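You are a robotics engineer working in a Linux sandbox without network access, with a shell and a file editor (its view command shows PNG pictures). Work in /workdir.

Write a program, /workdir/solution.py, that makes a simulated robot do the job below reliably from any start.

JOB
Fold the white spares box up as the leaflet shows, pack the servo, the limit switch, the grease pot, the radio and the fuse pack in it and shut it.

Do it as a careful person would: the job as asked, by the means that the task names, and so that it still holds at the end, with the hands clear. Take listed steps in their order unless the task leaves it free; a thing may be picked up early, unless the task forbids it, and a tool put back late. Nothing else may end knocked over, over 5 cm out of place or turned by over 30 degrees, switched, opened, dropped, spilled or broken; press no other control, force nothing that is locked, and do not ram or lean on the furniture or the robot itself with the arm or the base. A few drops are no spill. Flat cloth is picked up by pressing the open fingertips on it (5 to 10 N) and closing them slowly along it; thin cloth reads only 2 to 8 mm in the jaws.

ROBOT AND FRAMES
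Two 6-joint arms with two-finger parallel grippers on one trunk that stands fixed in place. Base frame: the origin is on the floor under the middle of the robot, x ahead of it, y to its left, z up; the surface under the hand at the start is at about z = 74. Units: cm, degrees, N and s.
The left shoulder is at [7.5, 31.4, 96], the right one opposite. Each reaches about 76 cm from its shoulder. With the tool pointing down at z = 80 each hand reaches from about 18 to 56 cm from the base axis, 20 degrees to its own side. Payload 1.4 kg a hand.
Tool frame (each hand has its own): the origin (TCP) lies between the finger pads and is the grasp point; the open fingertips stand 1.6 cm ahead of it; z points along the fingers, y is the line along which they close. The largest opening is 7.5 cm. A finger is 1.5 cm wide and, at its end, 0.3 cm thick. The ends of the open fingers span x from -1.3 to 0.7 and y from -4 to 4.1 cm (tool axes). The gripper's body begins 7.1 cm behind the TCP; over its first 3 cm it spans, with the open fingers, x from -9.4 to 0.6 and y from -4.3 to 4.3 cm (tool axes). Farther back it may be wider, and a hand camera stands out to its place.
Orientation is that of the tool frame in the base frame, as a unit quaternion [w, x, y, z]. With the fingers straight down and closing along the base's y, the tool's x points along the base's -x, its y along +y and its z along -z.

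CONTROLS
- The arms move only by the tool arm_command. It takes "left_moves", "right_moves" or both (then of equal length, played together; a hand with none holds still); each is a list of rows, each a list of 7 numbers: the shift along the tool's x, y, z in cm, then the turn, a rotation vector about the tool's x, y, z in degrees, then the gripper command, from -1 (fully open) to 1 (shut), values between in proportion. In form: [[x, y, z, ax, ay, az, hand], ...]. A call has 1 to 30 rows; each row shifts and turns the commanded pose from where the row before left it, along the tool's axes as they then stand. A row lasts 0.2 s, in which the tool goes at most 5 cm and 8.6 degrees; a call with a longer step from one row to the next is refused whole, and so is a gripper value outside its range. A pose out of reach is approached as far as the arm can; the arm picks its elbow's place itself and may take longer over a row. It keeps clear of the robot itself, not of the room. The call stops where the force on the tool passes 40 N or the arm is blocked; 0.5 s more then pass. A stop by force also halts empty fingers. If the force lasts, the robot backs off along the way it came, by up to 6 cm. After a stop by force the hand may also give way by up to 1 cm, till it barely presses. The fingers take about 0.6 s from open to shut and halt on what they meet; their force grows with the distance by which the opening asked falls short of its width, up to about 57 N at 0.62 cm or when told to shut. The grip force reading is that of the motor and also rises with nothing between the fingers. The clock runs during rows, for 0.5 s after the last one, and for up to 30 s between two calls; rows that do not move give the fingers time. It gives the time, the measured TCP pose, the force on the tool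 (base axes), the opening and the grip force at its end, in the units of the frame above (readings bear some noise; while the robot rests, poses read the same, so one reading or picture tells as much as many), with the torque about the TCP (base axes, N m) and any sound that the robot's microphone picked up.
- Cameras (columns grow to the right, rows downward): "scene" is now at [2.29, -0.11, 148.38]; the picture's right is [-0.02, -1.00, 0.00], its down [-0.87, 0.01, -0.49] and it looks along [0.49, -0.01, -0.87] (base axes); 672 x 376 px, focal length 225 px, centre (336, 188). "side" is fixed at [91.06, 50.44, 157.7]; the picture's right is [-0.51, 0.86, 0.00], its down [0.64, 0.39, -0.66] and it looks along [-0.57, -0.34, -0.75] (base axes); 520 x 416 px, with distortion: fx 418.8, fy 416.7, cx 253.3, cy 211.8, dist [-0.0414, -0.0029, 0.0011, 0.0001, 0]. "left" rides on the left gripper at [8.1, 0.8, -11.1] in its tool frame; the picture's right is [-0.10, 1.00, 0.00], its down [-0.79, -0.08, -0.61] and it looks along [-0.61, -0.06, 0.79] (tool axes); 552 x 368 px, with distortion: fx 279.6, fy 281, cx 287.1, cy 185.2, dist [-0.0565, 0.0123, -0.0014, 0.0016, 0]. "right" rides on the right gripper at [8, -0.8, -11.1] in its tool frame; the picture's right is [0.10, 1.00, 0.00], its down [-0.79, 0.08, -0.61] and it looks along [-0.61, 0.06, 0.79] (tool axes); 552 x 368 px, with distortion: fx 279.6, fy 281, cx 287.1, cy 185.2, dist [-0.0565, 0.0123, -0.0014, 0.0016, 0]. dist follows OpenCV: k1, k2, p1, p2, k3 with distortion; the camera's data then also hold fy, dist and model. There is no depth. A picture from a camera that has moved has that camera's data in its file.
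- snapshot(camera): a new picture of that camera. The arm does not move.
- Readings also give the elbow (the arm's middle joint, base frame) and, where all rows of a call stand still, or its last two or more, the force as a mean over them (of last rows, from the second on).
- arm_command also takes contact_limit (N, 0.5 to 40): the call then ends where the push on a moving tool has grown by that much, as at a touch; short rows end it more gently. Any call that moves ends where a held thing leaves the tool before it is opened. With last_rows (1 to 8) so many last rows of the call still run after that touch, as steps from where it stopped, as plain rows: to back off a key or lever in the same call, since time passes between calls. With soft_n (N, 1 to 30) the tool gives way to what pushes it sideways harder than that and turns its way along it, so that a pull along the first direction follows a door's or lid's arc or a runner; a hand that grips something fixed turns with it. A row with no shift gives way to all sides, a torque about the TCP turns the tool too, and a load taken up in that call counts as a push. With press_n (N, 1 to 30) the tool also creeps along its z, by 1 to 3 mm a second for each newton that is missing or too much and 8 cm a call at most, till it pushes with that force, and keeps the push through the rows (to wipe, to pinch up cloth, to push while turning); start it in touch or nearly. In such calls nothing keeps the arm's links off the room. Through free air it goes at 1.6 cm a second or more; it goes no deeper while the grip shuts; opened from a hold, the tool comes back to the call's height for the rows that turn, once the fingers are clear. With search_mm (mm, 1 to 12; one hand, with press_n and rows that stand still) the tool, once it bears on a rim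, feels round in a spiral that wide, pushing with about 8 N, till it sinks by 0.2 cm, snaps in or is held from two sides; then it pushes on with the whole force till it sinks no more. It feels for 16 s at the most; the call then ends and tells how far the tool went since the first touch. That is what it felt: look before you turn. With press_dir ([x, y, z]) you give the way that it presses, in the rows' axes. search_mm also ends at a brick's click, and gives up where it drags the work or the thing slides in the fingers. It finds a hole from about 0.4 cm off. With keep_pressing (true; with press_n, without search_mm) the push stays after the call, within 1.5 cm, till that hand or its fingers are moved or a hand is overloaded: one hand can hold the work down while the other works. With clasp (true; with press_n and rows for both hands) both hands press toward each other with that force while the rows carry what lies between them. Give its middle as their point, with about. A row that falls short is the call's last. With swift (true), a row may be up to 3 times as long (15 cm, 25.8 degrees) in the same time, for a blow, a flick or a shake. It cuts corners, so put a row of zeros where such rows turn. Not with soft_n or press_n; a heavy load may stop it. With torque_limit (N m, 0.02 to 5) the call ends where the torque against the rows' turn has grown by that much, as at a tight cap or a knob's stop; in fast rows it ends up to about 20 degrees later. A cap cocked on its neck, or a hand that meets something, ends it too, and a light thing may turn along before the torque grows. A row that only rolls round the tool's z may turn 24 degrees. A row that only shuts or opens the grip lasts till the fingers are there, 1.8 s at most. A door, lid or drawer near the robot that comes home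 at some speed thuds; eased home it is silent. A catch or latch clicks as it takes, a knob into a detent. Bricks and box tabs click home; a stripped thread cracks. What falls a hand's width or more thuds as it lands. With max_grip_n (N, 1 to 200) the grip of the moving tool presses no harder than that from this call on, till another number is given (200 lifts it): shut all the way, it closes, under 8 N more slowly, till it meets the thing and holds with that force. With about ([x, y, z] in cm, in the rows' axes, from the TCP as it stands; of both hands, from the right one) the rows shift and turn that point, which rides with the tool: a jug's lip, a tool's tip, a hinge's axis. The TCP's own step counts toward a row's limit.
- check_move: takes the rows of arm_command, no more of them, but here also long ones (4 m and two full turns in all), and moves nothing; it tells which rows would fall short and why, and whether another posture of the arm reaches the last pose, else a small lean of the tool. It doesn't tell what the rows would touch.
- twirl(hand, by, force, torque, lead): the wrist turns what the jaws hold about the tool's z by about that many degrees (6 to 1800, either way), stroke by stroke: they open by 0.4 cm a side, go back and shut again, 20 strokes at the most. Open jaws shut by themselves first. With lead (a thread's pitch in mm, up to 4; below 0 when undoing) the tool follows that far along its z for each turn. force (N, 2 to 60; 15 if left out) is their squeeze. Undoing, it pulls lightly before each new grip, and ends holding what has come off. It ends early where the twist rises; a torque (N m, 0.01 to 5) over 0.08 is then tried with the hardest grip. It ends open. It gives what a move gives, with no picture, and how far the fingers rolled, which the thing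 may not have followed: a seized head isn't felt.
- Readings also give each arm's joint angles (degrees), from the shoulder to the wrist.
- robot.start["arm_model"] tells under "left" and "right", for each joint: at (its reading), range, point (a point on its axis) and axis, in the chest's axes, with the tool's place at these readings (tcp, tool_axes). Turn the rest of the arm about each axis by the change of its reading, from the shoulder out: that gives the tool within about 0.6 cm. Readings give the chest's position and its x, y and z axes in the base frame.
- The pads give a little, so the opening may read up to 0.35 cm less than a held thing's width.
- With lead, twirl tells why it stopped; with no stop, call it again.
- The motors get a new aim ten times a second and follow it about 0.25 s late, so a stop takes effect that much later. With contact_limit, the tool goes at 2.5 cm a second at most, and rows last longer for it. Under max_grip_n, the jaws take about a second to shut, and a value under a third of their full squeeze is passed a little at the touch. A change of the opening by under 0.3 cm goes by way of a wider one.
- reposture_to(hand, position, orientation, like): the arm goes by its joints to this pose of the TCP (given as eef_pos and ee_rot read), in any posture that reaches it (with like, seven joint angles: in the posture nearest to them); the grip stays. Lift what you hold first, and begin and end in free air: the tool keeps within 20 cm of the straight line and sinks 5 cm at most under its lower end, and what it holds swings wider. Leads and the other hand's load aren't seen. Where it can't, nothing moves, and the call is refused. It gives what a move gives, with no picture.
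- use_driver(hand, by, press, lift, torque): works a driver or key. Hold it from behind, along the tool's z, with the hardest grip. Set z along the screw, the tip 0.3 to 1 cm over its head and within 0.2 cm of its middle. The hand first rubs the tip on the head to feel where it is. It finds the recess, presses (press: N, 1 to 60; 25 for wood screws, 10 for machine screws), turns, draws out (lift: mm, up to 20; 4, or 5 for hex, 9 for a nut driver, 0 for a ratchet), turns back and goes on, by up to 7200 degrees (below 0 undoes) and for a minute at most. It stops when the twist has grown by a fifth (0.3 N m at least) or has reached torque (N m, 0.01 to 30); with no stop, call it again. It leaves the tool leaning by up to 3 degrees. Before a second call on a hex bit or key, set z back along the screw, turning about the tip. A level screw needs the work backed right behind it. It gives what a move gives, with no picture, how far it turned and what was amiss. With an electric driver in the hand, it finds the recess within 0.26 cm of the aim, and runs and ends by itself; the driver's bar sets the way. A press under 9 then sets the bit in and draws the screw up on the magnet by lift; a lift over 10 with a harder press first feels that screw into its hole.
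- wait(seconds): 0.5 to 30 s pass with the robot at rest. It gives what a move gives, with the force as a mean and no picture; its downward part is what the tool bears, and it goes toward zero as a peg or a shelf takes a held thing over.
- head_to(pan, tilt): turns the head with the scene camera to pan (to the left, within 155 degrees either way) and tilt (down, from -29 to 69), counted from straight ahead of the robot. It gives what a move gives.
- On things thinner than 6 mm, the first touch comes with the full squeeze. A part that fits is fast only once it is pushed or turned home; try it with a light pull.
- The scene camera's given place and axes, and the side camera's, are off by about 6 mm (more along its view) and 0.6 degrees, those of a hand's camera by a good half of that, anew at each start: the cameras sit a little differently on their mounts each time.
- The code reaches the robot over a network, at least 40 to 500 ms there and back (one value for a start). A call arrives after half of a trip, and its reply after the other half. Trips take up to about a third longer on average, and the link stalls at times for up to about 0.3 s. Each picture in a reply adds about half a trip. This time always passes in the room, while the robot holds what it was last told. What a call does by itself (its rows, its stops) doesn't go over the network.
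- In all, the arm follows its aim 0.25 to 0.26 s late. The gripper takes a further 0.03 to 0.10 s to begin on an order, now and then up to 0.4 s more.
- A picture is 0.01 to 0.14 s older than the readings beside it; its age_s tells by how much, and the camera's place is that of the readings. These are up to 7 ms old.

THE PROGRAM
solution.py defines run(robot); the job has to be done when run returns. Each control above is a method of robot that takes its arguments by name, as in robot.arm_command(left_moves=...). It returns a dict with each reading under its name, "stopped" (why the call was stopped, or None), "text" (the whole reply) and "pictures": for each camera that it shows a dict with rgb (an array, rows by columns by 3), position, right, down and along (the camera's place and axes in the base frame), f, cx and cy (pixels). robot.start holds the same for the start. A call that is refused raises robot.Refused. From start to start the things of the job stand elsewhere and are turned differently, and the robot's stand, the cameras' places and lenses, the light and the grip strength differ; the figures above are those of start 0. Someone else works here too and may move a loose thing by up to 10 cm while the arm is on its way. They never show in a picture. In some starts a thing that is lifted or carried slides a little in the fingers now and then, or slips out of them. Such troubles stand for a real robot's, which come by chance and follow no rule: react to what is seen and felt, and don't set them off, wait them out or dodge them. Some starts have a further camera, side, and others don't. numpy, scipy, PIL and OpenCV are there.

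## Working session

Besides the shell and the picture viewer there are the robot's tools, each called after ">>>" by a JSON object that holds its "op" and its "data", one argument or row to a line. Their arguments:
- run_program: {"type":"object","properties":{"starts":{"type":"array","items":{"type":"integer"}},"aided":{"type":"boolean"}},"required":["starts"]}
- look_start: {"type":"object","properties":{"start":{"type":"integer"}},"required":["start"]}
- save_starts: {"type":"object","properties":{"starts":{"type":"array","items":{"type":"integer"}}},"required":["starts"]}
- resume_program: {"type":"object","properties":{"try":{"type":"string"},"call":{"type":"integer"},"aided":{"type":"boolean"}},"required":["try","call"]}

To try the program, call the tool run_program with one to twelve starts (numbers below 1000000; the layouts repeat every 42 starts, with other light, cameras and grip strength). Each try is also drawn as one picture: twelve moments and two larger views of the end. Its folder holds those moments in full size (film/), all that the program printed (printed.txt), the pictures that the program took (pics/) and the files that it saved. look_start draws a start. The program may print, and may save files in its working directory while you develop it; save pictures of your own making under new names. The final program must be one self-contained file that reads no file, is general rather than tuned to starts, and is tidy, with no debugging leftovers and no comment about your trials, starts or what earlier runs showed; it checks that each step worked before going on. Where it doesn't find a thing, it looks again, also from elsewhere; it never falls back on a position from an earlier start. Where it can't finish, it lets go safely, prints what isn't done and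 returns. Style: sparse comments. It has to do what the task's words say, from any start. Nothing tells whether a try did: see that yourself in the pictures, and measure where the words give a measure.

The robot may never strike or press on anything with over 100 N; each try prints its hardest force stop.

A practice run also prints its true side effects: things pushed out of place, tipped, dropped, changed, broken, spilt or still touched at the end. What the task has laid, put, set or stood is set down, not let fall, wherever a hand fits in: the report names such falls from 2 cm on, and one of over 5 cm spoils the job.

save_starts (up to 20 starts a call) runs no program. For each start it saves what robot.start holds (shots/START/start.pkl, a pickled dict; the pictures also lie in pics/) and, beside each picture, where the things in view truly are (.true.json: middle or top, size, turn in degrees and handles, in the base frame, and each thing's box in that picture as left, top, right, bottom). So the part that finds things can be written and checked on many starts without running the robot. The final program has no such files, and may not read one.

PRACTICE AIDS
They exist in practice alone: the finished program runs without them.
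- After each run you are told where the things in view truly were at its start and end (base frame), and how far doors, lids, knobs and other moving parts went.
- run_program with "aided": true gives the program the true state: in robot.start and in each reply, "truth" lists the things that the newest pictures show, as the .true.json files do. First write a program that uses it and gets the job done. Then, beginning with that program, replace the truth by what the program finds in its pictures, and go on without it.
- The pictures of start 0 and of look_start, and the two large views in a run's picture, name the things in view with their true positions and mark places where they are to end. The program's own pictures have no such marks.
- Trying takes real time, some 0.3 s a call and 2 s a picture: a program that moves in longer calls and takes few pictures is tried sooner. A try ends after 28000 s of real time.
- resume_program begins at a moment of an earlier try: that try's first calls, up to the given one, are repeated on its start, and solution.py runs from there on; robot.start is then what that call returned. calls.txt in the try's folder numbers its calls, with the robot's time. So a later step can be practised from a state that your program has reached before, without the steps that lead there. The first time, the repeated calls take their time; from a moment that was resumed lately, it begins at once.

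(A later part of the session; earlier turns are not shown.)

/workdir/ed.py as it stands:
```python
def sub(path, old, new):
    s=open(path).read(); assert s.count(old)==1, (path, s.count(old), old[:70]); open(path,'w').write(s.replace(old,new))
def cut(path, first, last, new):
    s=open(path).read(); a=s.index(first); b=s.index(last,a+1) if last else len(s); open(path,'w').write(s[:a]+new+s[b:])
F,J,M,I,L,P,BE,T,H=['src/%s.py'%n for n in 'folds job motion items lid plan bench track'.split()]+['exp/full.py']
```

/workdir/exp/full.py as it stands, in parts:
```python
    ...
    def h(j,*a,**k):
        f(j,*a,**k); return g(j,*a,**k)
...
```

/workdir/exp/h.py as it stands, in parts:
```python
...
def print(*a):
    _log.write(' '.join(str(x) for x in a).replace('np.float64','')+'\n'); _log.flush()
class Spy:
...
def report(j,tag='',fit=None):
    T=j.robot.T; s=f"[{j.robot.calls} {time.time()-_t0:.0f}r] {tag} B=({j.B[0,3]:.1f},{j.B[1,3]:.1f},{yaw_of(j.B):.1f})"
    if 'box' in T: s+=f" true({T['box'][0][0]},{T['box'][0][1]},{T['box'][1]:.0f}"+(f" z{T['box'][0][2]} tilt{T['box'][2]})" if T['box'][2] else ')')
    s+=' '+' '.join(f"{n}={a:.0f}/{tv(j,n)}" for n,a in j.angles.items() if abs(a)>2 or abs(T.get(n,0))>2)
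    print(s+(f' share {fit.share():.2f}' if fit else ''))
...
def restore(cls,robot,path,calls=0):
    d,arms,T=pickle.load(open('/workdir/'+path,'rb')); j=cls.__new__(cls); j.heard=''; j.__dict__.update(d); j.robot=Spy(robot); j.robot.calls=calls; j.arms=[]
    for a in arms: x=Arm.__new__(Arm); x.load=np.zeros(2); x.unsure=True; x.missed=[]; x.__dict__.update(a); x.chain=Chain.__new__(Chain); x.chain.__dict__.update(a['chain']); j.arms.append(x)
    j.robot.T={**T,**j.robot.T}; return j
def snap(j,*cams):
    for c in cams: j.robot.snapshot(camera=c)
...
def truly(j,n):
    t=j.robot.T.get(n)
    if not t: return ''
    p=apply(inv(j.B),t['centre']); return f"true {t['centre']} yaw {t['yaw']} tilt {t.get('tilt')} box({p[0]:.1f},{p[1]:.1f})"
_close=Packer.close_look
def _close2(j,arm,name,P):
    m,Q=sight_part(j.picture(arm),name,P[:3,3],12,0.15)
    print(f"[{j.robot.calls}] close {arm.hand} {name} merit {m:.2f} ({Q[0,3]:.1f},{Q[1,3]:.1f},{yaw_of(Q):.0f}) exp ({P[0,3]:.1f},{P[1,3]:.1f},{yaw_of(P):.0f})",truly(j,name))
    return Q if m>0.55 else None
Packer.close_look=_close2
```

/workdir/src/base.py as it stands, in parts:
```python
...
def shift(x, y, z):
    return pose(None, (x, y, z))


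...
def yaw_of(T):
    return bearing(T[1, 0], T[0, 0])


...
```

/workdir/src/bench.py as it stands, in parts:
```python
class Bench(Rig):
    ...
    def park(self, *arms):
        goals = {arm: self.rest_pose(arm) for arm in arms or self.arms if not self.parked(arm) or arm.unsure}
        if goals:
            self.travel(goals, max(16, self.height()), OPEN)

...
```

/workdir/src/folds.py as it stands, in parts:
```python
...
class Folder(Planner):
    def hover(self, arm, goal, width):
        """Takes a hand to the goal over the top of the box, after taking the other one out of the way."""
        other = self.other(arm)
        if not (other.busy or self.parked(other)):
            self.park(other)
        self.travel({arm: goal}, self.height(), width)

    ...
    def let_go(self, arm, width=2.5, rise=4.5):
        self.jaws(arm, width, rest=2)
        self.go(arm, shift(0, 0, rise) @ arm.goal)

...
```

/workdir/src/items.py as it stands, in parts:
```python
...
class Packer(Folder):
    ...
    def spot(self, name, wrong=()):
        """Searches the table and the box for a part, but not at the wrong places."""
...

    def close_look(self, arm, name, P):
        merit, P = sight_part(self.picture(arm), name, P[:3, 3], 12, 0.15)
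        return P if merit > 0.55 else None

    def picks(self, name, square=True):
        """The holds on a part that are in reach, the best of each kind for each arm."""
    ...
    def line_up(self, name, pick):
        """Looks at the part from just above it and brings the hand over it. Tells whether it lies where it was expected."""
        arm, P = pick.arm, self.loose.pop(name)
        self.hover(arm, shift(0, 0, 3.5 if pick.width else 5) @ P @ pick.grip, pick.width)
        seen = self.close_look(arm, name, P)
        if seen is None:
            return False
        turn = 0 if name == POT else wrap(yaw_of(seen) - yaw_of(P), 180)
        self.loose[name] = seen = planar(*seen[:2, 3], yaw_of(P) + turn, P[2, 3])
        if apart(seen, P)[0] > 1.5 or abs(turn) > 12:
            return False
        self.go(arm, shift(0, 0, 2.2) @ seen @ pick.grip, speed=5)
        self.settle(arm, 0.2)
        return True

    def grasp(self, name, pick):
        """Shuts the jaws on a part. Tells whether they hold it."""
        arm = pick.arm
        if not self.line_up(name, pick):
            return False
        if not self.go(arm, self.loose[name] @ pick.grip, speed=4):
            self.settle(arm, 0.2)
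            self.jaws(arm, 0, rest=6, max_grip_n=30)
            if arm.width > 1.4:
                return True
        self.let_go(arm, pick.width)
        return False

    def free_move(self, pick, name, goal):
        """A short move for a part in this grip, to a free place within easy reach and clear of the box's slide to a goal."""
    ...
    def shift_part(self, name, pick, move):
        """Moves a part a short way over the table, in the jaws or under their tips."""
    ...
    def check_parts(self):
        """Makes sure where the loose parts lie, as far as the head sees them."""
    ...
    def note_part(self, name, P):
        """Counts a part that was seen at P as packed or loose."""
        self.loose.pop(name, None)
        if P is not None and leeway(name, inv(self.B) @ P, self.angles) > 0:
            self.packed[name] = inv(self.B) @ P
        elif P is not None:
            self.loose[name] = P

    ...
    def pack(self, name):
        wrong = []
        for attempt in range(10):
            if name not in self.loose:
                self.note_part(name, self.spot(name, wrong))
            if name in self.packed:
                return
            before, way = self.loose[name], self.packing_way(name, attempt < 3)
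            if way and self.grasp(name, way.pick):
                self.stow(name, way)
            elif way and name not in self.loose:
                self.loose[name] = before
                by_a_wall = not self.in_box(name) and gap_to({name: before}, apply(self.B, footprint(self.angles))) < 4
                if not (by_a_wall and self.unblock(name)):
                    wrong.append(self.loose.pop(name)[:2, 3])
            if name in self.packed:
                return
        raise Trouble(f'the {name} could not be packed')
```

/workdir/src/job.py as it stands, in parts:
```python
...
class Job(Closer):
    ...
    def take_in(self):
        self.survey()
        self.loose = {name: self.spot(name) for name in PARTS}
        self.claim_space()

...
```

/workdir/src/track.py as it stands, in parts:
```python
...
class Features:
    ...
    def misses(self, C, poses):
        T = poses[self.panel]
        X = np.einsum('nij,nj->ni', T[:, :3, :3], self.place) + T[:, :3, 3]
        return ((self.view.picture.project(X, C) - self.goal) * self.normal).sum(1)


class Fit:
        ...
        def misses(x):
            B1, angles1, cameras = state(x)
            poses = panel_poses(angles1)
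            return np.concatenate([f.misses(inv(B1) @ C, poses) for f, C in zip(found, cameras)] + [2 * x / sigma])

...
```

```bash
cd /workdir && cat > /tmp/e5.py <<'E'
import sys; sys.path.insert(0,'/workdir')
from ed import *
sub(I,"""    def close_look(self, arm, name, P):
        merit, P = sight_part(self.picture(arm), name, P[:3, 3], 12, 0.15)
        return P if merit > 0.55 else None
""","""    def close_look(self, arm, name, P, enough=0.55):
        \"\"\"The pose of a part that is expected at P, or None. Away from there it has to show clearly.\"\"\"
        picture = self.picture(arm)
        (near, here), (far, there) = (sight_part(picture, name, P[:3, 3], reach, 0.15) for reach in (3.5, 12))
        if far > max(0.9, near + 0.2):
            return there
        return here if near > enough else None
""")
sub(I,"""        self.hover(arm, shift(0, 0, 3.5 if pick.width else 5) @ P @ pick.grip, pick.width)
        seen = self.close_look(arm, name, P)
        if seen is None:
            return False
""","""        over = shift(0, 0, 3.5 if pick.width else 5) @ P @ pick.grip
        self.hover(arm, over, pick.width)
        seen = self.close_look(arm, name, P, 0.47)
        if seen is None:
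            arm.missed.append(over)  # so that the next look is from another side
            return False
""")
sub(I,"""        self.let_go(arm, pick.width)
        return False
""","""        self.let_go(arm, pick.width)
        self.check_parts()
        return False
""")
sub(I,"""        wrong = []
        for attempt in range(10):
            if name not in self.loose:
                self.note_part(name, self.spot(name, wrong))
""","""        misses = []
        for attempt in range(10):
            if name not in self.loose:
                self.note_part(name, self.spot(name, misses[1:]))
""")
sub(I,"wrong.append(self.loose.pop(name)[:2, 3])","misses.append(self.loose.pop(name)[:2, 3])")
sub('/workdir/exp/h.py',"""def _close2(j,arm,name,P):
    m,Q=sight_part(j.picture(arm),name,P[:3,3],12,0.15)
    print(f"[{j.robot.calls}] close {arm.hand} {name} merit {m:.2f} ({Q[0,3]:.1f},{Q[1,3]:.1f},{yaw_of(Q):.0f}) exp ({P[0,3]:.1f},{P[1,3]:.1f},{yaw_of(P):.0f})",truly(j,name))
    return Q if m>0.55 else None
""","""def _close2(j,arm,name,P,*a):
    global sight_part
    f,ms=sight_part,[]
    def g(*x): r=f(*x); ms.append(round(r[0],2)); return r
    sight_part=g; Q=_close(j,arm,name,P,*a); sight_part=f
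    print(f"[{j.robot.calls}] close {arm.hand} {name} merit {ms}",None if Q is None else f"({Q[0,3]:.1f},{Q[1,3]:.1f},{yaw_of(Q):.0f})",f"exp ({P[0,3]:.1f},{P[1,3]:.1f},{yaw_of(P):.0f})",truly(j,name))
    return Q
""")
E
python3 /tmp/e5.py && cat > exp/t3.py <<'E'

def run(robot):
    j=Job(Spy(robot)); j.take_in(); report(j,'survey'); name='servo'; P=j.loose[name]
    for p in j.picks(name): print(' square',p.arm.hand,p.kind,round(p.cost,1))
    for p in j.picks(name,False): print(' pick',p.arm.hand,p.kind,round(p.cost,1))
    for p in j.picks(name)[:1]+j.picks(name,False)[:3]:
        j.loose[name]=P; print(p.kind,j.line_up(name,p))
    j.loose[name]=shift(0,11,0)@P
    p=j.picks(name,False)[0]; print('phantom',p.kind,j.grasp(name,p),j.loose.get(name) is None)
    j.loose[name]=shift(1,9,0)@P; j.check_parts(); print('checked',j.loose[name][:2,3])
    j.loose[name]=shift(1,14,0)@P; j.check_parts(); print('checked',j.loose[name][:2,3])
    j.loose[name]=P
    p=j.picks(name,False)[0]; move=j.free_move(p,name,j.B); print('shift',p.kind,move); j.shift_part(name,p,move)
    j.park(); snap(j,'scene')
E
./b2 exp/t3.py
```

```text
(no output)
```

>>> {"op": "run_program", "data": {
  "starts": [1115],
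  "aided": true
}}

```text
start 1115: the program ran to its end; ended at 170 s after 85 calls; force stops 0; side effects: none; picture: runs/088_start1115/film.png
truly, at the start (base frame, cm): white spares box middle [46.5, 1.9, 74.1], turned 17.0 degrees; servo middle [67.3, -18.6, 75.0], turned 46.0 degrees; white spares box inside top [46.4, 2.0, 74.3], turned 17.0 degrees; limit switch middle [53.9, -30.4, 74.9], turned 16.0 degrees; grease pot middle [41.8, -24.3, 75.2], turned -112.0 degrees; radio middle [37.3, 46.6, 75.0], turned -127.0 degrees; fuse pack middle [50.5, 40.0, 75.1], turned 21.0 degrees; battery cell middle [38.5, -53.0, 75.7], turned -90.0 degrees; battery cell middle [38.5, -47.5, 75.7], turned -90.0 degrees; gear motor middle [38.0, -59.5, 75.9], turned -90.0 degrees; white spares box left lid wing middle [30.1, 21.0, 74.1], turned to 0.0 degrees (shut 90.0, open 0.0); line sensor middle [39.0, -41.5, 75.8], turned -90.0 degrees; white spares box lid middle [39.9, 23.6, 74.1], turned to 0.0 degrees (shut 90.0, open 0.0); parts board middle [43.5, -51.5, 75.0], turned -90.0 degrees; white spares box left back ear middle [32.5, 9.7, 74.1], turned to 0.0 degrees (shut 90.0, open 0.0); white spares box back wall middle [43.1, 13.0, 74.1], turned to -0.0 degrees (shut 90.0, open 0.0)
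truly, at the end (base frame, cm): white spares box middle [46.5, 1.9, 74.1], turned 17.0 degrees; servo middle [52.3, -24.4, 75.0], turned 45.0 degrees; white spares box inside top [46.4, 2.0, 74.3], turned 17.0 degrees; limit switch middle [53.9, -30.4, 74.9], turned 16.0 degrees; grease pot middle [41.8, -24.3, 75.2], turned -112.0 degrees; radio middle [37.3, 46.6, 75.0], turned -127.0 degrees; fuse pack middle [50.5, 40.0, 75.1], turned 21.0 degrees; battery cell middle [38.5, -47.5, 75.7], turned -90.0 degrees; battery cell middle [38.5, -53.0, 75.7], turned -90.0 degrees; line sensor middle [39.0, -41.5, 75.8], turned -90.0 degrees; gear motor middle [38.0, -59.5, 75.9], turned -90.0 degrees; parts board middle [43.5, -51.5, 75.0], turned -90.0 degrees; white spares box lid flap middle [36.8, 33.8, 74.1], turned to 0.0 degrees (shut 90.0, open 0.0); long spacer middle [50.0, -45.6, 76.3], turned -90.0 degrees; long spacer middle [50.0, -49.8, 76.3], turned -90.0 degrees; long spacer middle [50.0, -41.4, 76.3], turned -90.0 degrees
truly, parts that move: white spares box left lid wing turns from 90 (shut) to 0 (open) degrees: 0 at the start, 0 to 0 on the way, 0 at the end; white spares box lid turns from 90 (shut) to 0 (open) degrees: 0 at the start, 0 to 0 on the way, 0 at the end; white spares box left back ear turns from 90 (shut) to 0 (open) degrees: 0 at the start, 0 to 0 on the way, 0 at the end; white spares box back wall turns from 90 (shut) to 0 (open) degrees: -0 at the start, -0 to -0 on the way, -0 at the end; white spares box lid flap turns from 90 (shut) to 0 (open) degrees: 0 at the start, 0 to 0 on the way, 0 at the end; white spares box right back ear turns from 90 (shut) to 0 (open) degrees: 0 at the start, 0 to 0 on the way, 0 at the end; white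 spares box right lid wing turns from 90 (shut) to 0 (open) degrees: 0 at the start, 0 to 0 on the way, 0 at the end; white spares box right side turns from 90 (shut) to 0 (open) degrees: 0 at the start, 0 to 0 on the way, 0 at the end
```

```bash
cd /workdir && cut -c1-200 runs/088_start1115/log.txt
```

```text
[45 101r] survey B=(45.8,1.3,16.3) true(46.5,1.9,17) 
 square right (41, np.True_) 4.5
 pick right (45, np.True_) 3.8
 pick right (41, np.True_) 4.5
 pick right (33, np.True_) 7.9
 pick right (45, False) 7.9
 pick right (41, False) 9.2
 pick right (-42, None) 11.5
 pick right (42, None) 11.5
[47] close right servo merit [0.55, 0.87] (66.4,-20.1,44) exp (66.7,-19.5,45) true [67.3, -18.6, 75.0] yaw 46.0 tilt 0 box(15.0,-25.1)
(41, np.True_) True
[53] close right servo merit [0.4, 0.77] None exp (66.7,-19.5,45) true [67.3, -18.6, 75.0] yaw 46.0 tilt 0 box(15.0,-25.1)
(45, np.True_) False
[55] close right servo merit [0.49, 0.86] (66.3,-20.0,44) exp (66.7,-19.5,45) true [67.3, -18.6, 75.0] yaw 46.0 tilt 0 box(15.0,-25.1)
(41, np.True_) True
[60] close right servo merit [0.92, 0.87] (66.4,-19.7,44) exp (66.7,-19.5,45) true [67.3, -18.6, 75.0] yaw 46.0 tilt 0 box(15.0,-25.1)
(33, np.True_) True
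[66] close right servo merit [0.85, 0.85] (66.1,-6.4,104) exp (66.7,-8.5,45) true [67.3, -18.6, 75.0] yaw 46.0 tilt 0 box(15.0,-25.1)
phantom (45, np.True_) False False
checked [ 66.73 -19.63]
checked [ 66.43 -19.73]
shift (41, np.True_) [-15.04  -5.47   0.  ]
[71] close right servo merit [0.92, 0.88] (66.3,-19.8,44) exp (66.7,-19.5,45) true [67.3, -18.6, 75.0] yaw 46.0 tilt 0 box(15.0,-25.1)
[82 163r] look right  B=(45.9,1.0,16.3) true(46.5,1.9,17)  share 0.95
[83] close right servo merit [1.09, 1.1] (51.2,-25.5,44) exp (51.2,-25.3,44) true [52.3, -24.4, 75.0] yaw 45.0 tilt 0 box(-1.0,-26.2)
```

```bash
cd /workdir && cat bf && grep -n "def close_look" -A75 src/items.py
```

```text
#!/bin/bash
cd /workdir; cat src/{base,model,track,scene,motion,calib,bench,parts,plan,folds,items,lid,job}.py | grep -v "self.seen(" > solution.py; python3 -m py_compile solution.py && wc solution.py
105:    def close_look(self, arm, name, P, enough=0.55):
106-        """The pose of a part that is expected at P, or None. Away from there it has to show clearly."""
107-        picture = self.picture(arm)
108-        (near, here), (far, there) = (sight_part(picture, name, P[:3, 3], reach, 0.15) for reach in (3.5, 12))
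109-        if far > max(0.9, near + 0.2):
110-            return there
111-        return here if near > enough else None
112-
113-    def picks(self, name, square=True):
114-        """The holds on a part that are in reach, the best of each kind for each arm."""
115-        slack, margin = (1.0, 0.15) if self.in_box(name) else (2.2, 0.5)
116-        P = inv(self.B) @ self.loose[name]
117-        ways = [w for w in picking_ways(name, P, square, slack) + ([] if square else raking_ways(name, P))
118-                if w.clearance(self.angles) > margin and gap_to(self.packed, apply(w.poses[1], hand_cloud(w.width)[0])) > 0.1]
119-        table = self.costs(ways, self.B[None], 3 if square else 0.5)[0]
120-        found = {}
121-        for j, k in zip(*np.unravel_index(np.argsort(table, None), table.shape)):
122-            if np.isfinite(table[j, k]) and (k, ways[j].kind) not in found:
123-                found[k, ways[j].kind] = Way(**{**vars(ways[j]), 'arm': self.arms[k], 'cost': table[j, k]})
124-        return list(found.values())
125-
126-    def line_up(self, name, pick):
127-        """Looks at the part from just above it and brings the hand over it. Tells whether it lies where it was expected."""
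128-        arm, P = pick.arm, self.loose.pop(name)
129-        over = shift(0, 0, 3.5 if pick.width else 5) @ P @ pick.grip
130-        self.hover(arm, over, pick.width)
131-        seen = self.close_look(arm, name, P, 0.47)
132-        if seen is None:
133-            arm.missed.append(over)  # so that the next look is from another side
134-            return False
135-        turn = 0 if name == POT else wrap(yaw_of(seen) - yaw_of(P), 180)
136-        self.loose[name] = seen = planar(*seen[:2, 3], yaw_of(P) + turn, P[2, 3])
137-        if apart(seen, P)[0] > 1.5 or abs(turn) > 12:
138-            return False
139-        self.go(arm, shift(0, 0, 2.2) @ seen @ pick.grip, speed=5)
140-        self.settle(arm, 0.2)
141-        return True
142-
143-    def grasp(self, name, pick):
144-        """Shuts the jaws on a part. Tells whether they hold it."""
145-        arm = pick.arm
146-        if not self.line_up(name, pick):
147-            return False
148-        if not self.go(arm, self.loose[name] @ pick.grip, speed=4):
149-            self.settle(arm, 0.2)
150-            self.jaws(arm, 0, rest=6, max_grip_n=30)
151-            if arm.width > 1.4:
152-                return True
153-        self.let_go(arm, pick.width)
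154-        self.check_parts()
155-        return False
156-
157-    def free_move(self, pick, name, goal):
158-        """A short move for a part in this grip, to a free place within easy reach and clear of the box's slide to a goal."""
159-        arm, P, rim = pick.arm, self.loose[name], footprint(self.angles)
160-        grip, avoid, rim = P @ pick.grip, swept(self.B, goal, rim).reshape(-1, 3), apply(self.B, rim)
161-        low, high = np.minimum(self.bounds[0], P[:2, 3]) - 5, np.maximum(self.bounds[1], P[:2, 3]) + 5
162-
163-        def fitness(move):
164-            path = spread(np.array([shift(*s * move) @ P for s in np.arange(1, 7) / 6]), outline(name))
165-            end = path[-1, :, :2]
166-            hand = Way(0, [inv(self.B) @ shift(*s * move) @ grip for s in (0.33, 0.67, 1)], OPEN).clearance(self.angles)
167-            gaps = vec(self.part_gap(path, [name]).min(), np.linalg.norm(path[:, ::2, None] - rim, axis=-1).min() + 0.5, hand,
168-                       gap_to({name: shift(*move) @ P}, avoid), end[:, 0].min() - self.edge, np.min([end - low, high - end]))
169-            radius = np.linalg.norm((P[:3, 3] + move - arm.chain.points[0])[:2])
170-            room = arm.room((shift(*move) @ grip)[None])[0]
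171-            return np.minimum(gaps, 1) @ (20, 20, 50, 20, 20, 20) + 2 * min(gaps.min(), 4) + min(room, 3) - abs(radius - 42)
172-
173-        return max((r * vec(cos(a), sin(a), 0) for r in (2, 4, 8, 12, 16) for a in range(0, 360, 20)), key=fitness)
174-
175-    def in_box(self, name):
176-        return np.abs((inv(self.B) @ self.loose[name])[:2, 3]).max() < 8
177-
178-    def inward_move(self, name):
179-        """A short move for a held part, away from the walls."""
180-        P = inv(self.B) @ self.loose[name]
```

```bash
cd /workdir && diff -r old/src_087 src; ls old | tail -20
```

```text
diff -r old/src_087/items.py src/items.py
105,107c105,111
<     def close_look(self, arm, name, P):
<         merit, P = sight_part(self.picture(arm), name, P[:3, 3], 12, 0.15)
<         return P if merit > 0.55 else None
---
>     def close_look(self, arm, name, P, enough=0.55):
>         """The pose of a part that is expected at P, or None. Away from there it has to show clearly."""
>         picture = self.picture(arm)
>         (near, here), (far, there) = (sight_part(picture, name, P[:3, 3], reach, 0.15) for reach in (3.5, 12))
>         if far > max(0.9, near + 0.2):
>             return there
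>         return here if near > enough else None
125,126c129,131
<         self.hover(arm, shift(0, 0, 3.5 if pick.width else 5) @ P @ pick.grip, pick.width)
<         seen = self.close_look(arm, name, P)
---
>         over = shift(0, 0, 3.5 if pick.width else 5) @ P @ pick.grip
>         self.hover(arm, over, pick.width)
>         seen = self.close_look(arm, name, P, 0.47)
127a133
>             arm.missed.append(over)  # so that the next look is from another side
147a154
>         self.check_parts()
330c337
<         wrong = []
---
>         misses = []
333c340
<                 self.note_part(name, self.spot(name, wrong))
---
>                 self.note_part(name, self.spot(name, misses[1:]))
343c350
<                     wrong.append(self.loose.pop(name)[:2, 3])
---
>                     misses.append(self.loose.pop(name)[:2, 3])
base.py
model.py
motion.py
off.py
solution_081.py
solution_083.py
solution_087.py
src_0010
src_0115
src_026
src_054
src_056
src_069
src_072
src_083
src_087
src_2010
src_2230
track.py
```

```bash
cd /workdir && sed -i 's/if far > max(0.9, near + 0.2):/if far > max(1.0, near + 0.2):/' src/items.py && ./bf && diff old/solution_087.py solution.py; sed -n 322,362p src/items.py; grep -n "def check_parts" -A22 src/*.py; python3 -m pyflakes solution.py 2>&1 | head
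```

```text
  2414  15467 120605 solution.py
1800,1802c1800,1806
<     def close_look(self, arm, name, P):
<         merit, P = sight_part(self.picture(arm), name, P[:3, 3], 12, 0.15)
<         return P if merit > 0.55 else None
---
>     def close_look(self, arm, name, P, enough=0.55):
>         """The pose of a part that is expected at P, or None. Away from there it has to show clearly."""
>         picture = self.picture(arm)
>         (near, here), (far, there) = (sight_part(picture, name, P[:3, 3], reach, 0.15) for reach in (3.5, 12))
>         if far > max(1.0, near + 0.2):
>             return there
>         return here if near > enough else None
1820,1821c1824,1826
<         self.hover(arm, shift(0, 0, 3.5 if pick.width else 5) @ P @ pick.grip, pick.width)
<         seen = self.close_look(arm, name, P)
---
>         over = shift(0, 0, 3.5 if pick.width else 5) @ P @ pick.grip
>         self.hover(arm, over, pick.width)
>         seen = self.close_look(arm, name, P, 0.47)
1822a1828
>             arm.missed.append(over)  # so that the next look is from another side
1842a1849
>         self.check_parts()
2025c2032
<         wrong = []
---
>         misses = []
2028c2035
<                 self.note_part(name, self.spot(name, wrong))
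---
>                 self.note_part(name, self.spot(name, misses[1:]))
2038c2045
<                     wrong.append(self.loose.pop(name)[:2, 3])
---
>                     misses.append(self.loose.pop(name)[:2, 3])
        ways = [way for pick in picks for way in self.places_for(name, pick)]
        upright = [way for way in ways if way.pick.kind[0] <= 24]
        neat = [way for way in upright if way.cost < way.pick.cost + 2.5]
        for options in filter(None, (neat, upright, not fussy and ways)):
            if self.best(options):
                return self.best(options)
            goal = None if self.in_box(name) else self.better_place([options])[1]
            if goal is not None:
                return self.slide_box(goal)
        if not upright and any(pick.kind[0] <= 12 for pick in picks) and POT in self.packed and not self.in_box(name):
            self.loose[POT] = self.B @ self.packed.pop(POT)  # it takes up the room, and is set down anew
            return self.pack(POT)
        return self.bring_in_reach(name, not (fussy and ways))

    def pack(self, name):
        misses = []
        for attempt in range(10):
            if name not in self.loose:
                self.note_part(name, self.spot(name, misses[1:]))
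            if name in self.packed:
                return
            before, way = self.loose[name], self.packing_way(name, attempt < 3)
            if way and self.grasp(name, way.pick):
                self.stow(name, way)
            elif way and name not in self.loose:
                self.loose[name] = before
                by_a_wall = not self.in_box(name) and gap_to({name: before}, apply(self.B, footprint(self.angles))) < 4
                if not (by_a_wall and self.unblock(name)):
                    misses.append(self.loose.pop(name)[:2, 3])
            if name in self.packed:
                return
        raise Trouble(f'the {name} could not be packed')
src/items.py:238:    def check_parts(self):
src/items.py-239-        """Makes sure where the loose parts lie, as far as the head sees them."""
src/items.py-240-        self.park()
src/items.py-241-        picture = self.picture()
src/items.py-242-        for name, P in self.loose.items():
src/items.py-243-            if sight_part(picture, name, P[:3, 3], 1.5, 0.3)[0] < 0.4:
src/items.py-244-                merit, seen = sight_part(picture, name, P[:3, 3], 21, 0.3)
src/items.py-245-                self.loose[name] = seen if merit > 0.52 else P
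src/items.py-246-
src/items.py-247-    def slide_box(self, goal):
src/items.py-248-        """Takes the parts that the card would sweep along out of its way first."""
src/items.py-249-        if self.loose:
src/items.py-250-            self.check_parts()
src/items.py-251-        for _, name in itertools.product(range(3), PARTS):
src/items.py-252-            if name not in self.loose and name not in self.packed:
src/items.py-253-                self.note_part(name, self.spot(name))
src/items.py-254-            for pick in self.picks(name, False)[:1] if self.in_the_way(name, goal) else ():
src/items.py-255-                self.shift_part(name, pick, self.free_move(pick, name, goal))
src/items.py-256-        super().slide_box(goal)
src/items.py-257-
src/items.py-258-    def note_part(self, name, P):
src/items.py-259-        """Counts a part that was seen at P as packed or loose."""
src/items.py-260-        self.loose.pop(name, None)
python3.13: No module named pyflakes
```

>>> {"op": "run_program", "data": {
  "starts": [1157,1173,1168,1149,1156,1158,1159,1169,1175,1136,1139,1142]
}}

```text
start 1157: the program ran to its end; ended at 1968 s after 948 calls; force stops 0; side effects: none; picture: runs/089_start1157/film.png
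truly, at the start (base frame, cm): white spares box middle [46.5, 1.9, 74.1], turned 17.0 degrees; servo middle [67.3, -18.6, 75.0], turned 46.0 degrees; white spares box inside top [46.4, 2.0, 74.3], turned 17.0 degrees; limit switch middle [53.9, -30.4, 74.9], turned 16.0 degrees; grease pot middle [41.8, -24.3, 75.2], turned -112.0 degrees; radio middle [37.3, 46.6, 75.0], turned -127.0 degrees; fuse pack middle [50.5, 40.0, 75.1], turned 21.0 degrees; battery cell middle [38.5, -53.0, 75.7], turned -90.0 degrees; battery cell middle [38.5, -47.5, 75.7], turned -90.0 degrees; gear motor middle [38.0, -59.5, 75.9], turned -90.0 degrees; line sensor middle [39.0, -41.5, 75.8], turned -90.0 degrees; white spares box left lid wing middle [30.1, 21.0, 74.1], turned to 0.0 degrees (shut 90.0, open 0.0); white spares box lid middle [39.9, 23.6, 74.1], turned to 0.0 degrees (shut 90.0, open 0.0); white spares box left back ear middle [32.5, 9.7, 74.1], turned to 0.0 degrees (shut 90.0, open 0.0); white spares box back wall middle [43.1, 13.0, 74.1], turned to -0.0 degrees (shut 90.0, open 0.0); parts board middle [43.5, -51.5, 75.0], turned -90.0 degrees
truly, at the end (base frame, cm): white spares box middle [38.5, -5.3, 74.1], turned -8.0 degrees; servo middle [33.2, -8.9, 75.3], turned 81.0 degrees; white spares box inside top [38.5, -5.1, 74.3], turned -8.0 degrees; limit switch middle [42.2, -10.9, 75.2], turned 171.0 degrees; grease pot middle [38.7, -5.9, 75.5], turned 0.0 degrees; radio middle [36.2, 0.4, 75.3], turned 173.0 degrees; fuse pack middle [43.9, -1.6, 75.4], turned -97.0 degrees; battery cell middle [38.5, -47.5, 75.7], turned -90.0 degrees; battery cell middle [38.5, -53.0, 75.7], turned -90.0 degrees; line sensor middle [39.0, -41.5, 75.8], turned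 -90.0 degrees; gear motor middle [38.0, -59.5, 75.9], turned -90.0 degrees; parts board middle [43.5, -51.5, 75.0], turned -90.0 degrees; long spacer middle [50.0, -45.6, 76.3], turned -90.0 degrees; long spacer middle [50.0, -49.8, 76.3], turned -90.0 degrees; long spacer middle [50.0, -54.0, 76.3], turned -90.0 degrees; rover wheel middle [49.0, -60.5, 77.6], turned -172.0 degrees
truly, parts that move: white spares box left lid wing turns from 90 (shut) to 0 (open) degrees: 0 at the start, 0 to 154.2 on the way, 89.6 at the end; white spares box lid turns from 90 (shut) to 0 (open) degrees: 0 at the start, -1.4 to 93.7 on the way, 93.7 at the end; white spares box left back ear turns from 90 (shut) to 0 (open) degrees: 0 at the start, -0.2 to 157.2 on the way, 89.9 at the end; white spares box back wall turns from 90 (shut) to 0 (open) degrees: -0 at the start, -2.9 to 90.5 on the way, 88 at the end; white spares box lid flap turns from 90 (shut) to 0 (open) degrees: 0 at the start, 0 to 121.2 on the way, 86.2 at the end; white spares box right back ear turns from 90 (shut) to 0 (open) degrees: 0 at the start, 0 to 149.1 on the way, 89.9 at the end; white spares box right lid wing turns from 90 (shut) to 0 (open) degrees: 0 at the start, 0 to 159.2 on the way, 94.1 at the end; white spares box right side turns from 90 (shut) to 0 (open) degrees: 0 at the start, 0 to 131 on the way, 89.4 at the end
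The box is folded, packed and shut.

start 1173: the program ran to its end; ended at 1688 s after 854 calls; force stops 0; side effects: none; picture: runs/089_start1173/film.png
truly, at the start (base frame, cm): white spares box middle [45.5, 4.5, 74.1], turned -20.0 degrees; servo middle [49.1, -23.3, 75.0], turned 117.0 degrees; white spares box inside top [45.5, 4.6, 74.3], turned -20.0 degrees; limit switch middle [40.7, -19.0, 74.9], turned 152.0 degrees; grease pot middle [73.3, -16.0, 75.2], turned 152.0 degrees; radio middle [56.4, 45.5, 75.0], turned -35.0 degrees; fuse pack middle [37.8, 50.0, 75.1], turned 30.0 degrees; white spares box left front ear middle [31.0, -2.7, 74.1], turned to -0.0 degrees (shut 90.0, open 0.0); white spares box inner wall middle [39.6, -11.6, 74.1], turned to 0.0 degrees (shut 90.0, open 0.0); white spares box wall top middle [40.5, -9.0, 74.1], turned to -0.0 degrees (shut 90.0, open 0.0); white spares box front wall middle [41.5, -6.4, 74.1], turned to -0.0 degrees (shut 90.0, open 0.0); white spares box left back ear middle [39.0, 19.2, 74.1], turned to 0.0 degrees (shut 90.0, open 0.0); white spares box left lid wing middle [43.9, 29.6, 74.1], turned to 0.0 degrees (shut 90.0, open 0.0); white spares box left side middle [35.0, 8.3, 74.1], turned to 0.0 degrees (shut 90.0, open 0.0); white spares box right front ear middle [51.9, -10.4, 74.1], turned to -0.0 degrees (shut 90.0, open 0.0); white spares box back wall middle [49.5, 15.4, 74.1], turned to -0.0 degrees (shut 90.0, open 0.0)
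truly, at the end (base frame, cm): white spares box middle [41.5, -3.0, 74.1], turned -9.0 degrees; servo middle [36.4, -6.4, 75.3], turned 79.0 degrees; white spares box inside top [41.6, -2.8, 74.3], turned -9.0 degrees; limit switch middle [45.0, -8.7, 75.2], turned 171.0 degrees; grease pot middle [42.4, -2.8, 75.5], turned 52.0 degrees; radio middle [45.2, 1.8, 75.3], turned -10.0 degrees; fuse pack middle [37.5, 2.5, 75.4], turned -99.0 degrees; battery cell middle [43.5, -48.0, 75.7], turned -90.0 degrees; gear motor middle [43.0, -54.5, 75.9], turned -90.0 degrees; battery cell middle [43.5, -42.5, 75.7], turned -90.0 degrees; line sensor middle [44.0, -36.5, 75.8], turned -90.0 degrees; parts board middle [48.5, -46.5, 75.0], turned -90.0 degrees; rover wheel middle [54.0, -55.5, 77.6], turned -172.0 degrees; long spacer middle [55.0, -49.0, 76.3], turned -90.0 degrees; long spacer middle [55.0, -44.8, 76.3], turned -90.0 degrees; long spacer middle [55.0, -40.6, 76.3], turned -90.0 degrees
truly, parts that move: white spares box left front ear turns from 90 (shut) to 0 (open) degrees: -0 at the start, -0.1 to 140.6 on the way, 89.6 at the end; white spares box inner wall turns from 90 (shut) to 0 (open) degrees: 0 at the start, 0 to 125 on the way, 89.3 at the end; white spares box wall top turns from 90 (shut) to 0 (open) degrees: -0 at the start, -0.9 to 91.2 on the way, 89.9 at the end; white spares box front wall turns from 90 (shut) to 0 (open) degrees: -0 at the start, -0.3 to 91.9 on the way, 89.4 at the end; white spares box left back ear turns from 90 (shut) to 0 (open) degrees: 0 at the start, 0 to 157.1 on the way, 89.8 at the end; white spares box left lid wing turns from 90 (shut) to 0 (open) degrees: 0 at the start, 0 to 159 on the way, 93.8 at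 the end; white spares box left side turns from 90 (shut) to 0 (open) degrees: 0 at the start, 0 to 131.4 on the way, 89.3 at the end; white spares box right front ear turns from 90 (shut) to 0 (open) degrees: -0 at the start, -0.2 to 141.3 on the way, 89.6 at the end
The box is folded, packed and shut.

start 1168: the program ran to its end; ended at 1978 s after 1097 calls; force stops 0; side effects: none; picture: runs/089_start1168/film.png
truly, at the start (base frame, cm): white spares box middle [49.1, -8.2, 74.1], turned 11.0 degrees; servo middle [72.7, -32.9, 75.0], turned 20.0 degrees; white spares box inside top [49.0, -8.1, 74.3], turned 11.0 degrees; limit switch middle [59.5, -32.3, 74.9], turned -137.0 degrees; grease pot middle [44.5, -32.1, 75.2], turned 157.0 degrees; radio middle [55.5, 36.5, 75.0], turned 19.0 degrees; fuse pack middle [64.6, 32.7, 75.1], turned 8.0 degrees; battery cell middle [48.5, -52.5, 75.7], turned -90.0 degrees; line sensor middle [49.0, -46.5, 75.8], turned -90.0 degrees; white spares box lid flap middle [42.8, 24.5, 74.1], turned to 0.0 degrees (shut 90.0, open 0.0); battery cell middle [48.5, -58.0, 75.7], turned -90.0 degrees; gear motor middle [48.0, -64.5, 75.9], turned -90.0 degrees; parts board middle [53.5, -56.5, 75.0], turned -90.0 degrees; white spares box left front ear middle [40.3, -21.9, 74.1], turned to -0.0 degrees (shut 90.0, open 0.0); long spacer middle [60.0, -46.4, 76.3], turned -90.0 degrees; long spacer middle [60.0, -50.6, 76.3], turned -90.0 degrees
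truly, at the end (base frame, cm): white spares box middle [46.6, -6.1, 74.1], turned 15.0 degrees; servo middle [43.6, -11.3, 75.3], turned 102.0 degrees; white spares box inside top [46.5, -5.9, 74.3], turned 15.0 degrees; limit switch middle [52.8, -9.0, 75.2], turned -75.0 degrees; grease pot middle [47.7, -6.1, 75.5], turned -159.0 degrees; radio middle [41.4, -5.4, 75.3], turned -72.0 degrees; fuse pack middle [49.9, -0.9, 75.4], turned -74.0 degrees; line sensor middle [49.0, -46.5, 75.8], turned -90.0 degrees; battery cell middle [48.5, -52.5, 75.7], turned -90.0 degrees; battery cell middle [48.5, -58.0, 75.7], turned -90.0 degrees; gear motor middle [48.0, -64.5, 75.9], turned -90.0 degrees; parts board middle [53.5, -56.5, 75.0], turned -90.0 degrees; long spacer middle [60.0, -46.4, 76.3], turned -90.0 degrees; long spacer middle [60.0, -50.6, 76.3], turned -90.0 degrees; long spacer middle [60.0, -54.8, 76.3], turned -90.0 degrees; white spares box left front ear middle [43.3, -16.1, 76.6], turned to 89.6 degrees (shut 90.0, open 0.0)
truly, parts that move: white spares box lid flap turns from 90 (shut) to 0 (open) degrees: 0 at the start, 0 to 120.8 on the way, 86.3 at the end; white spares box left front ear turns from 90 (shut) to 0 (open) degrees: -0 at the start, -0.1 to 141.1 on the way, 89.6 at the end; white spares box lid turns from 90 (shut) to 0 (open) degrees: 0 at the start, -1.6 to 93.6 on the way, 93.6 at the end; white spares box right lid wing turns from 90 (shut) to 0 (open) degrees: 0 at the start, 0 to 162.9 on the way, 96.4 at the end; white spares box left lid wing turns from 90 (shut) to 0 (open) degrees: 0 at the start, -0.2 to 159.9 on the way, 91.5 at the end; white spares box back wall turns from 90 (shut) to 0 (open) degrees: -0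 at the start, -8.5 to 90.5 on the way, 88.2 at the end; white spares box right back ear turns from 90 (shut) to 0 (open) degrees: 0 at the start, -0.2 to 154.4 on the way, 90.3 at the end; white spares box left back ear turns from 90 (shut) to 0 (open) degrees: 0 at the start, -0.2 to 157.6 on the way, 90.3 at the end
The box is folded, packed and shut.

start 1149: the program ran to its end; ended at 1746 s after 922 calls; force stops 0; side effects: none; picture: runs/089_start1149/film.png
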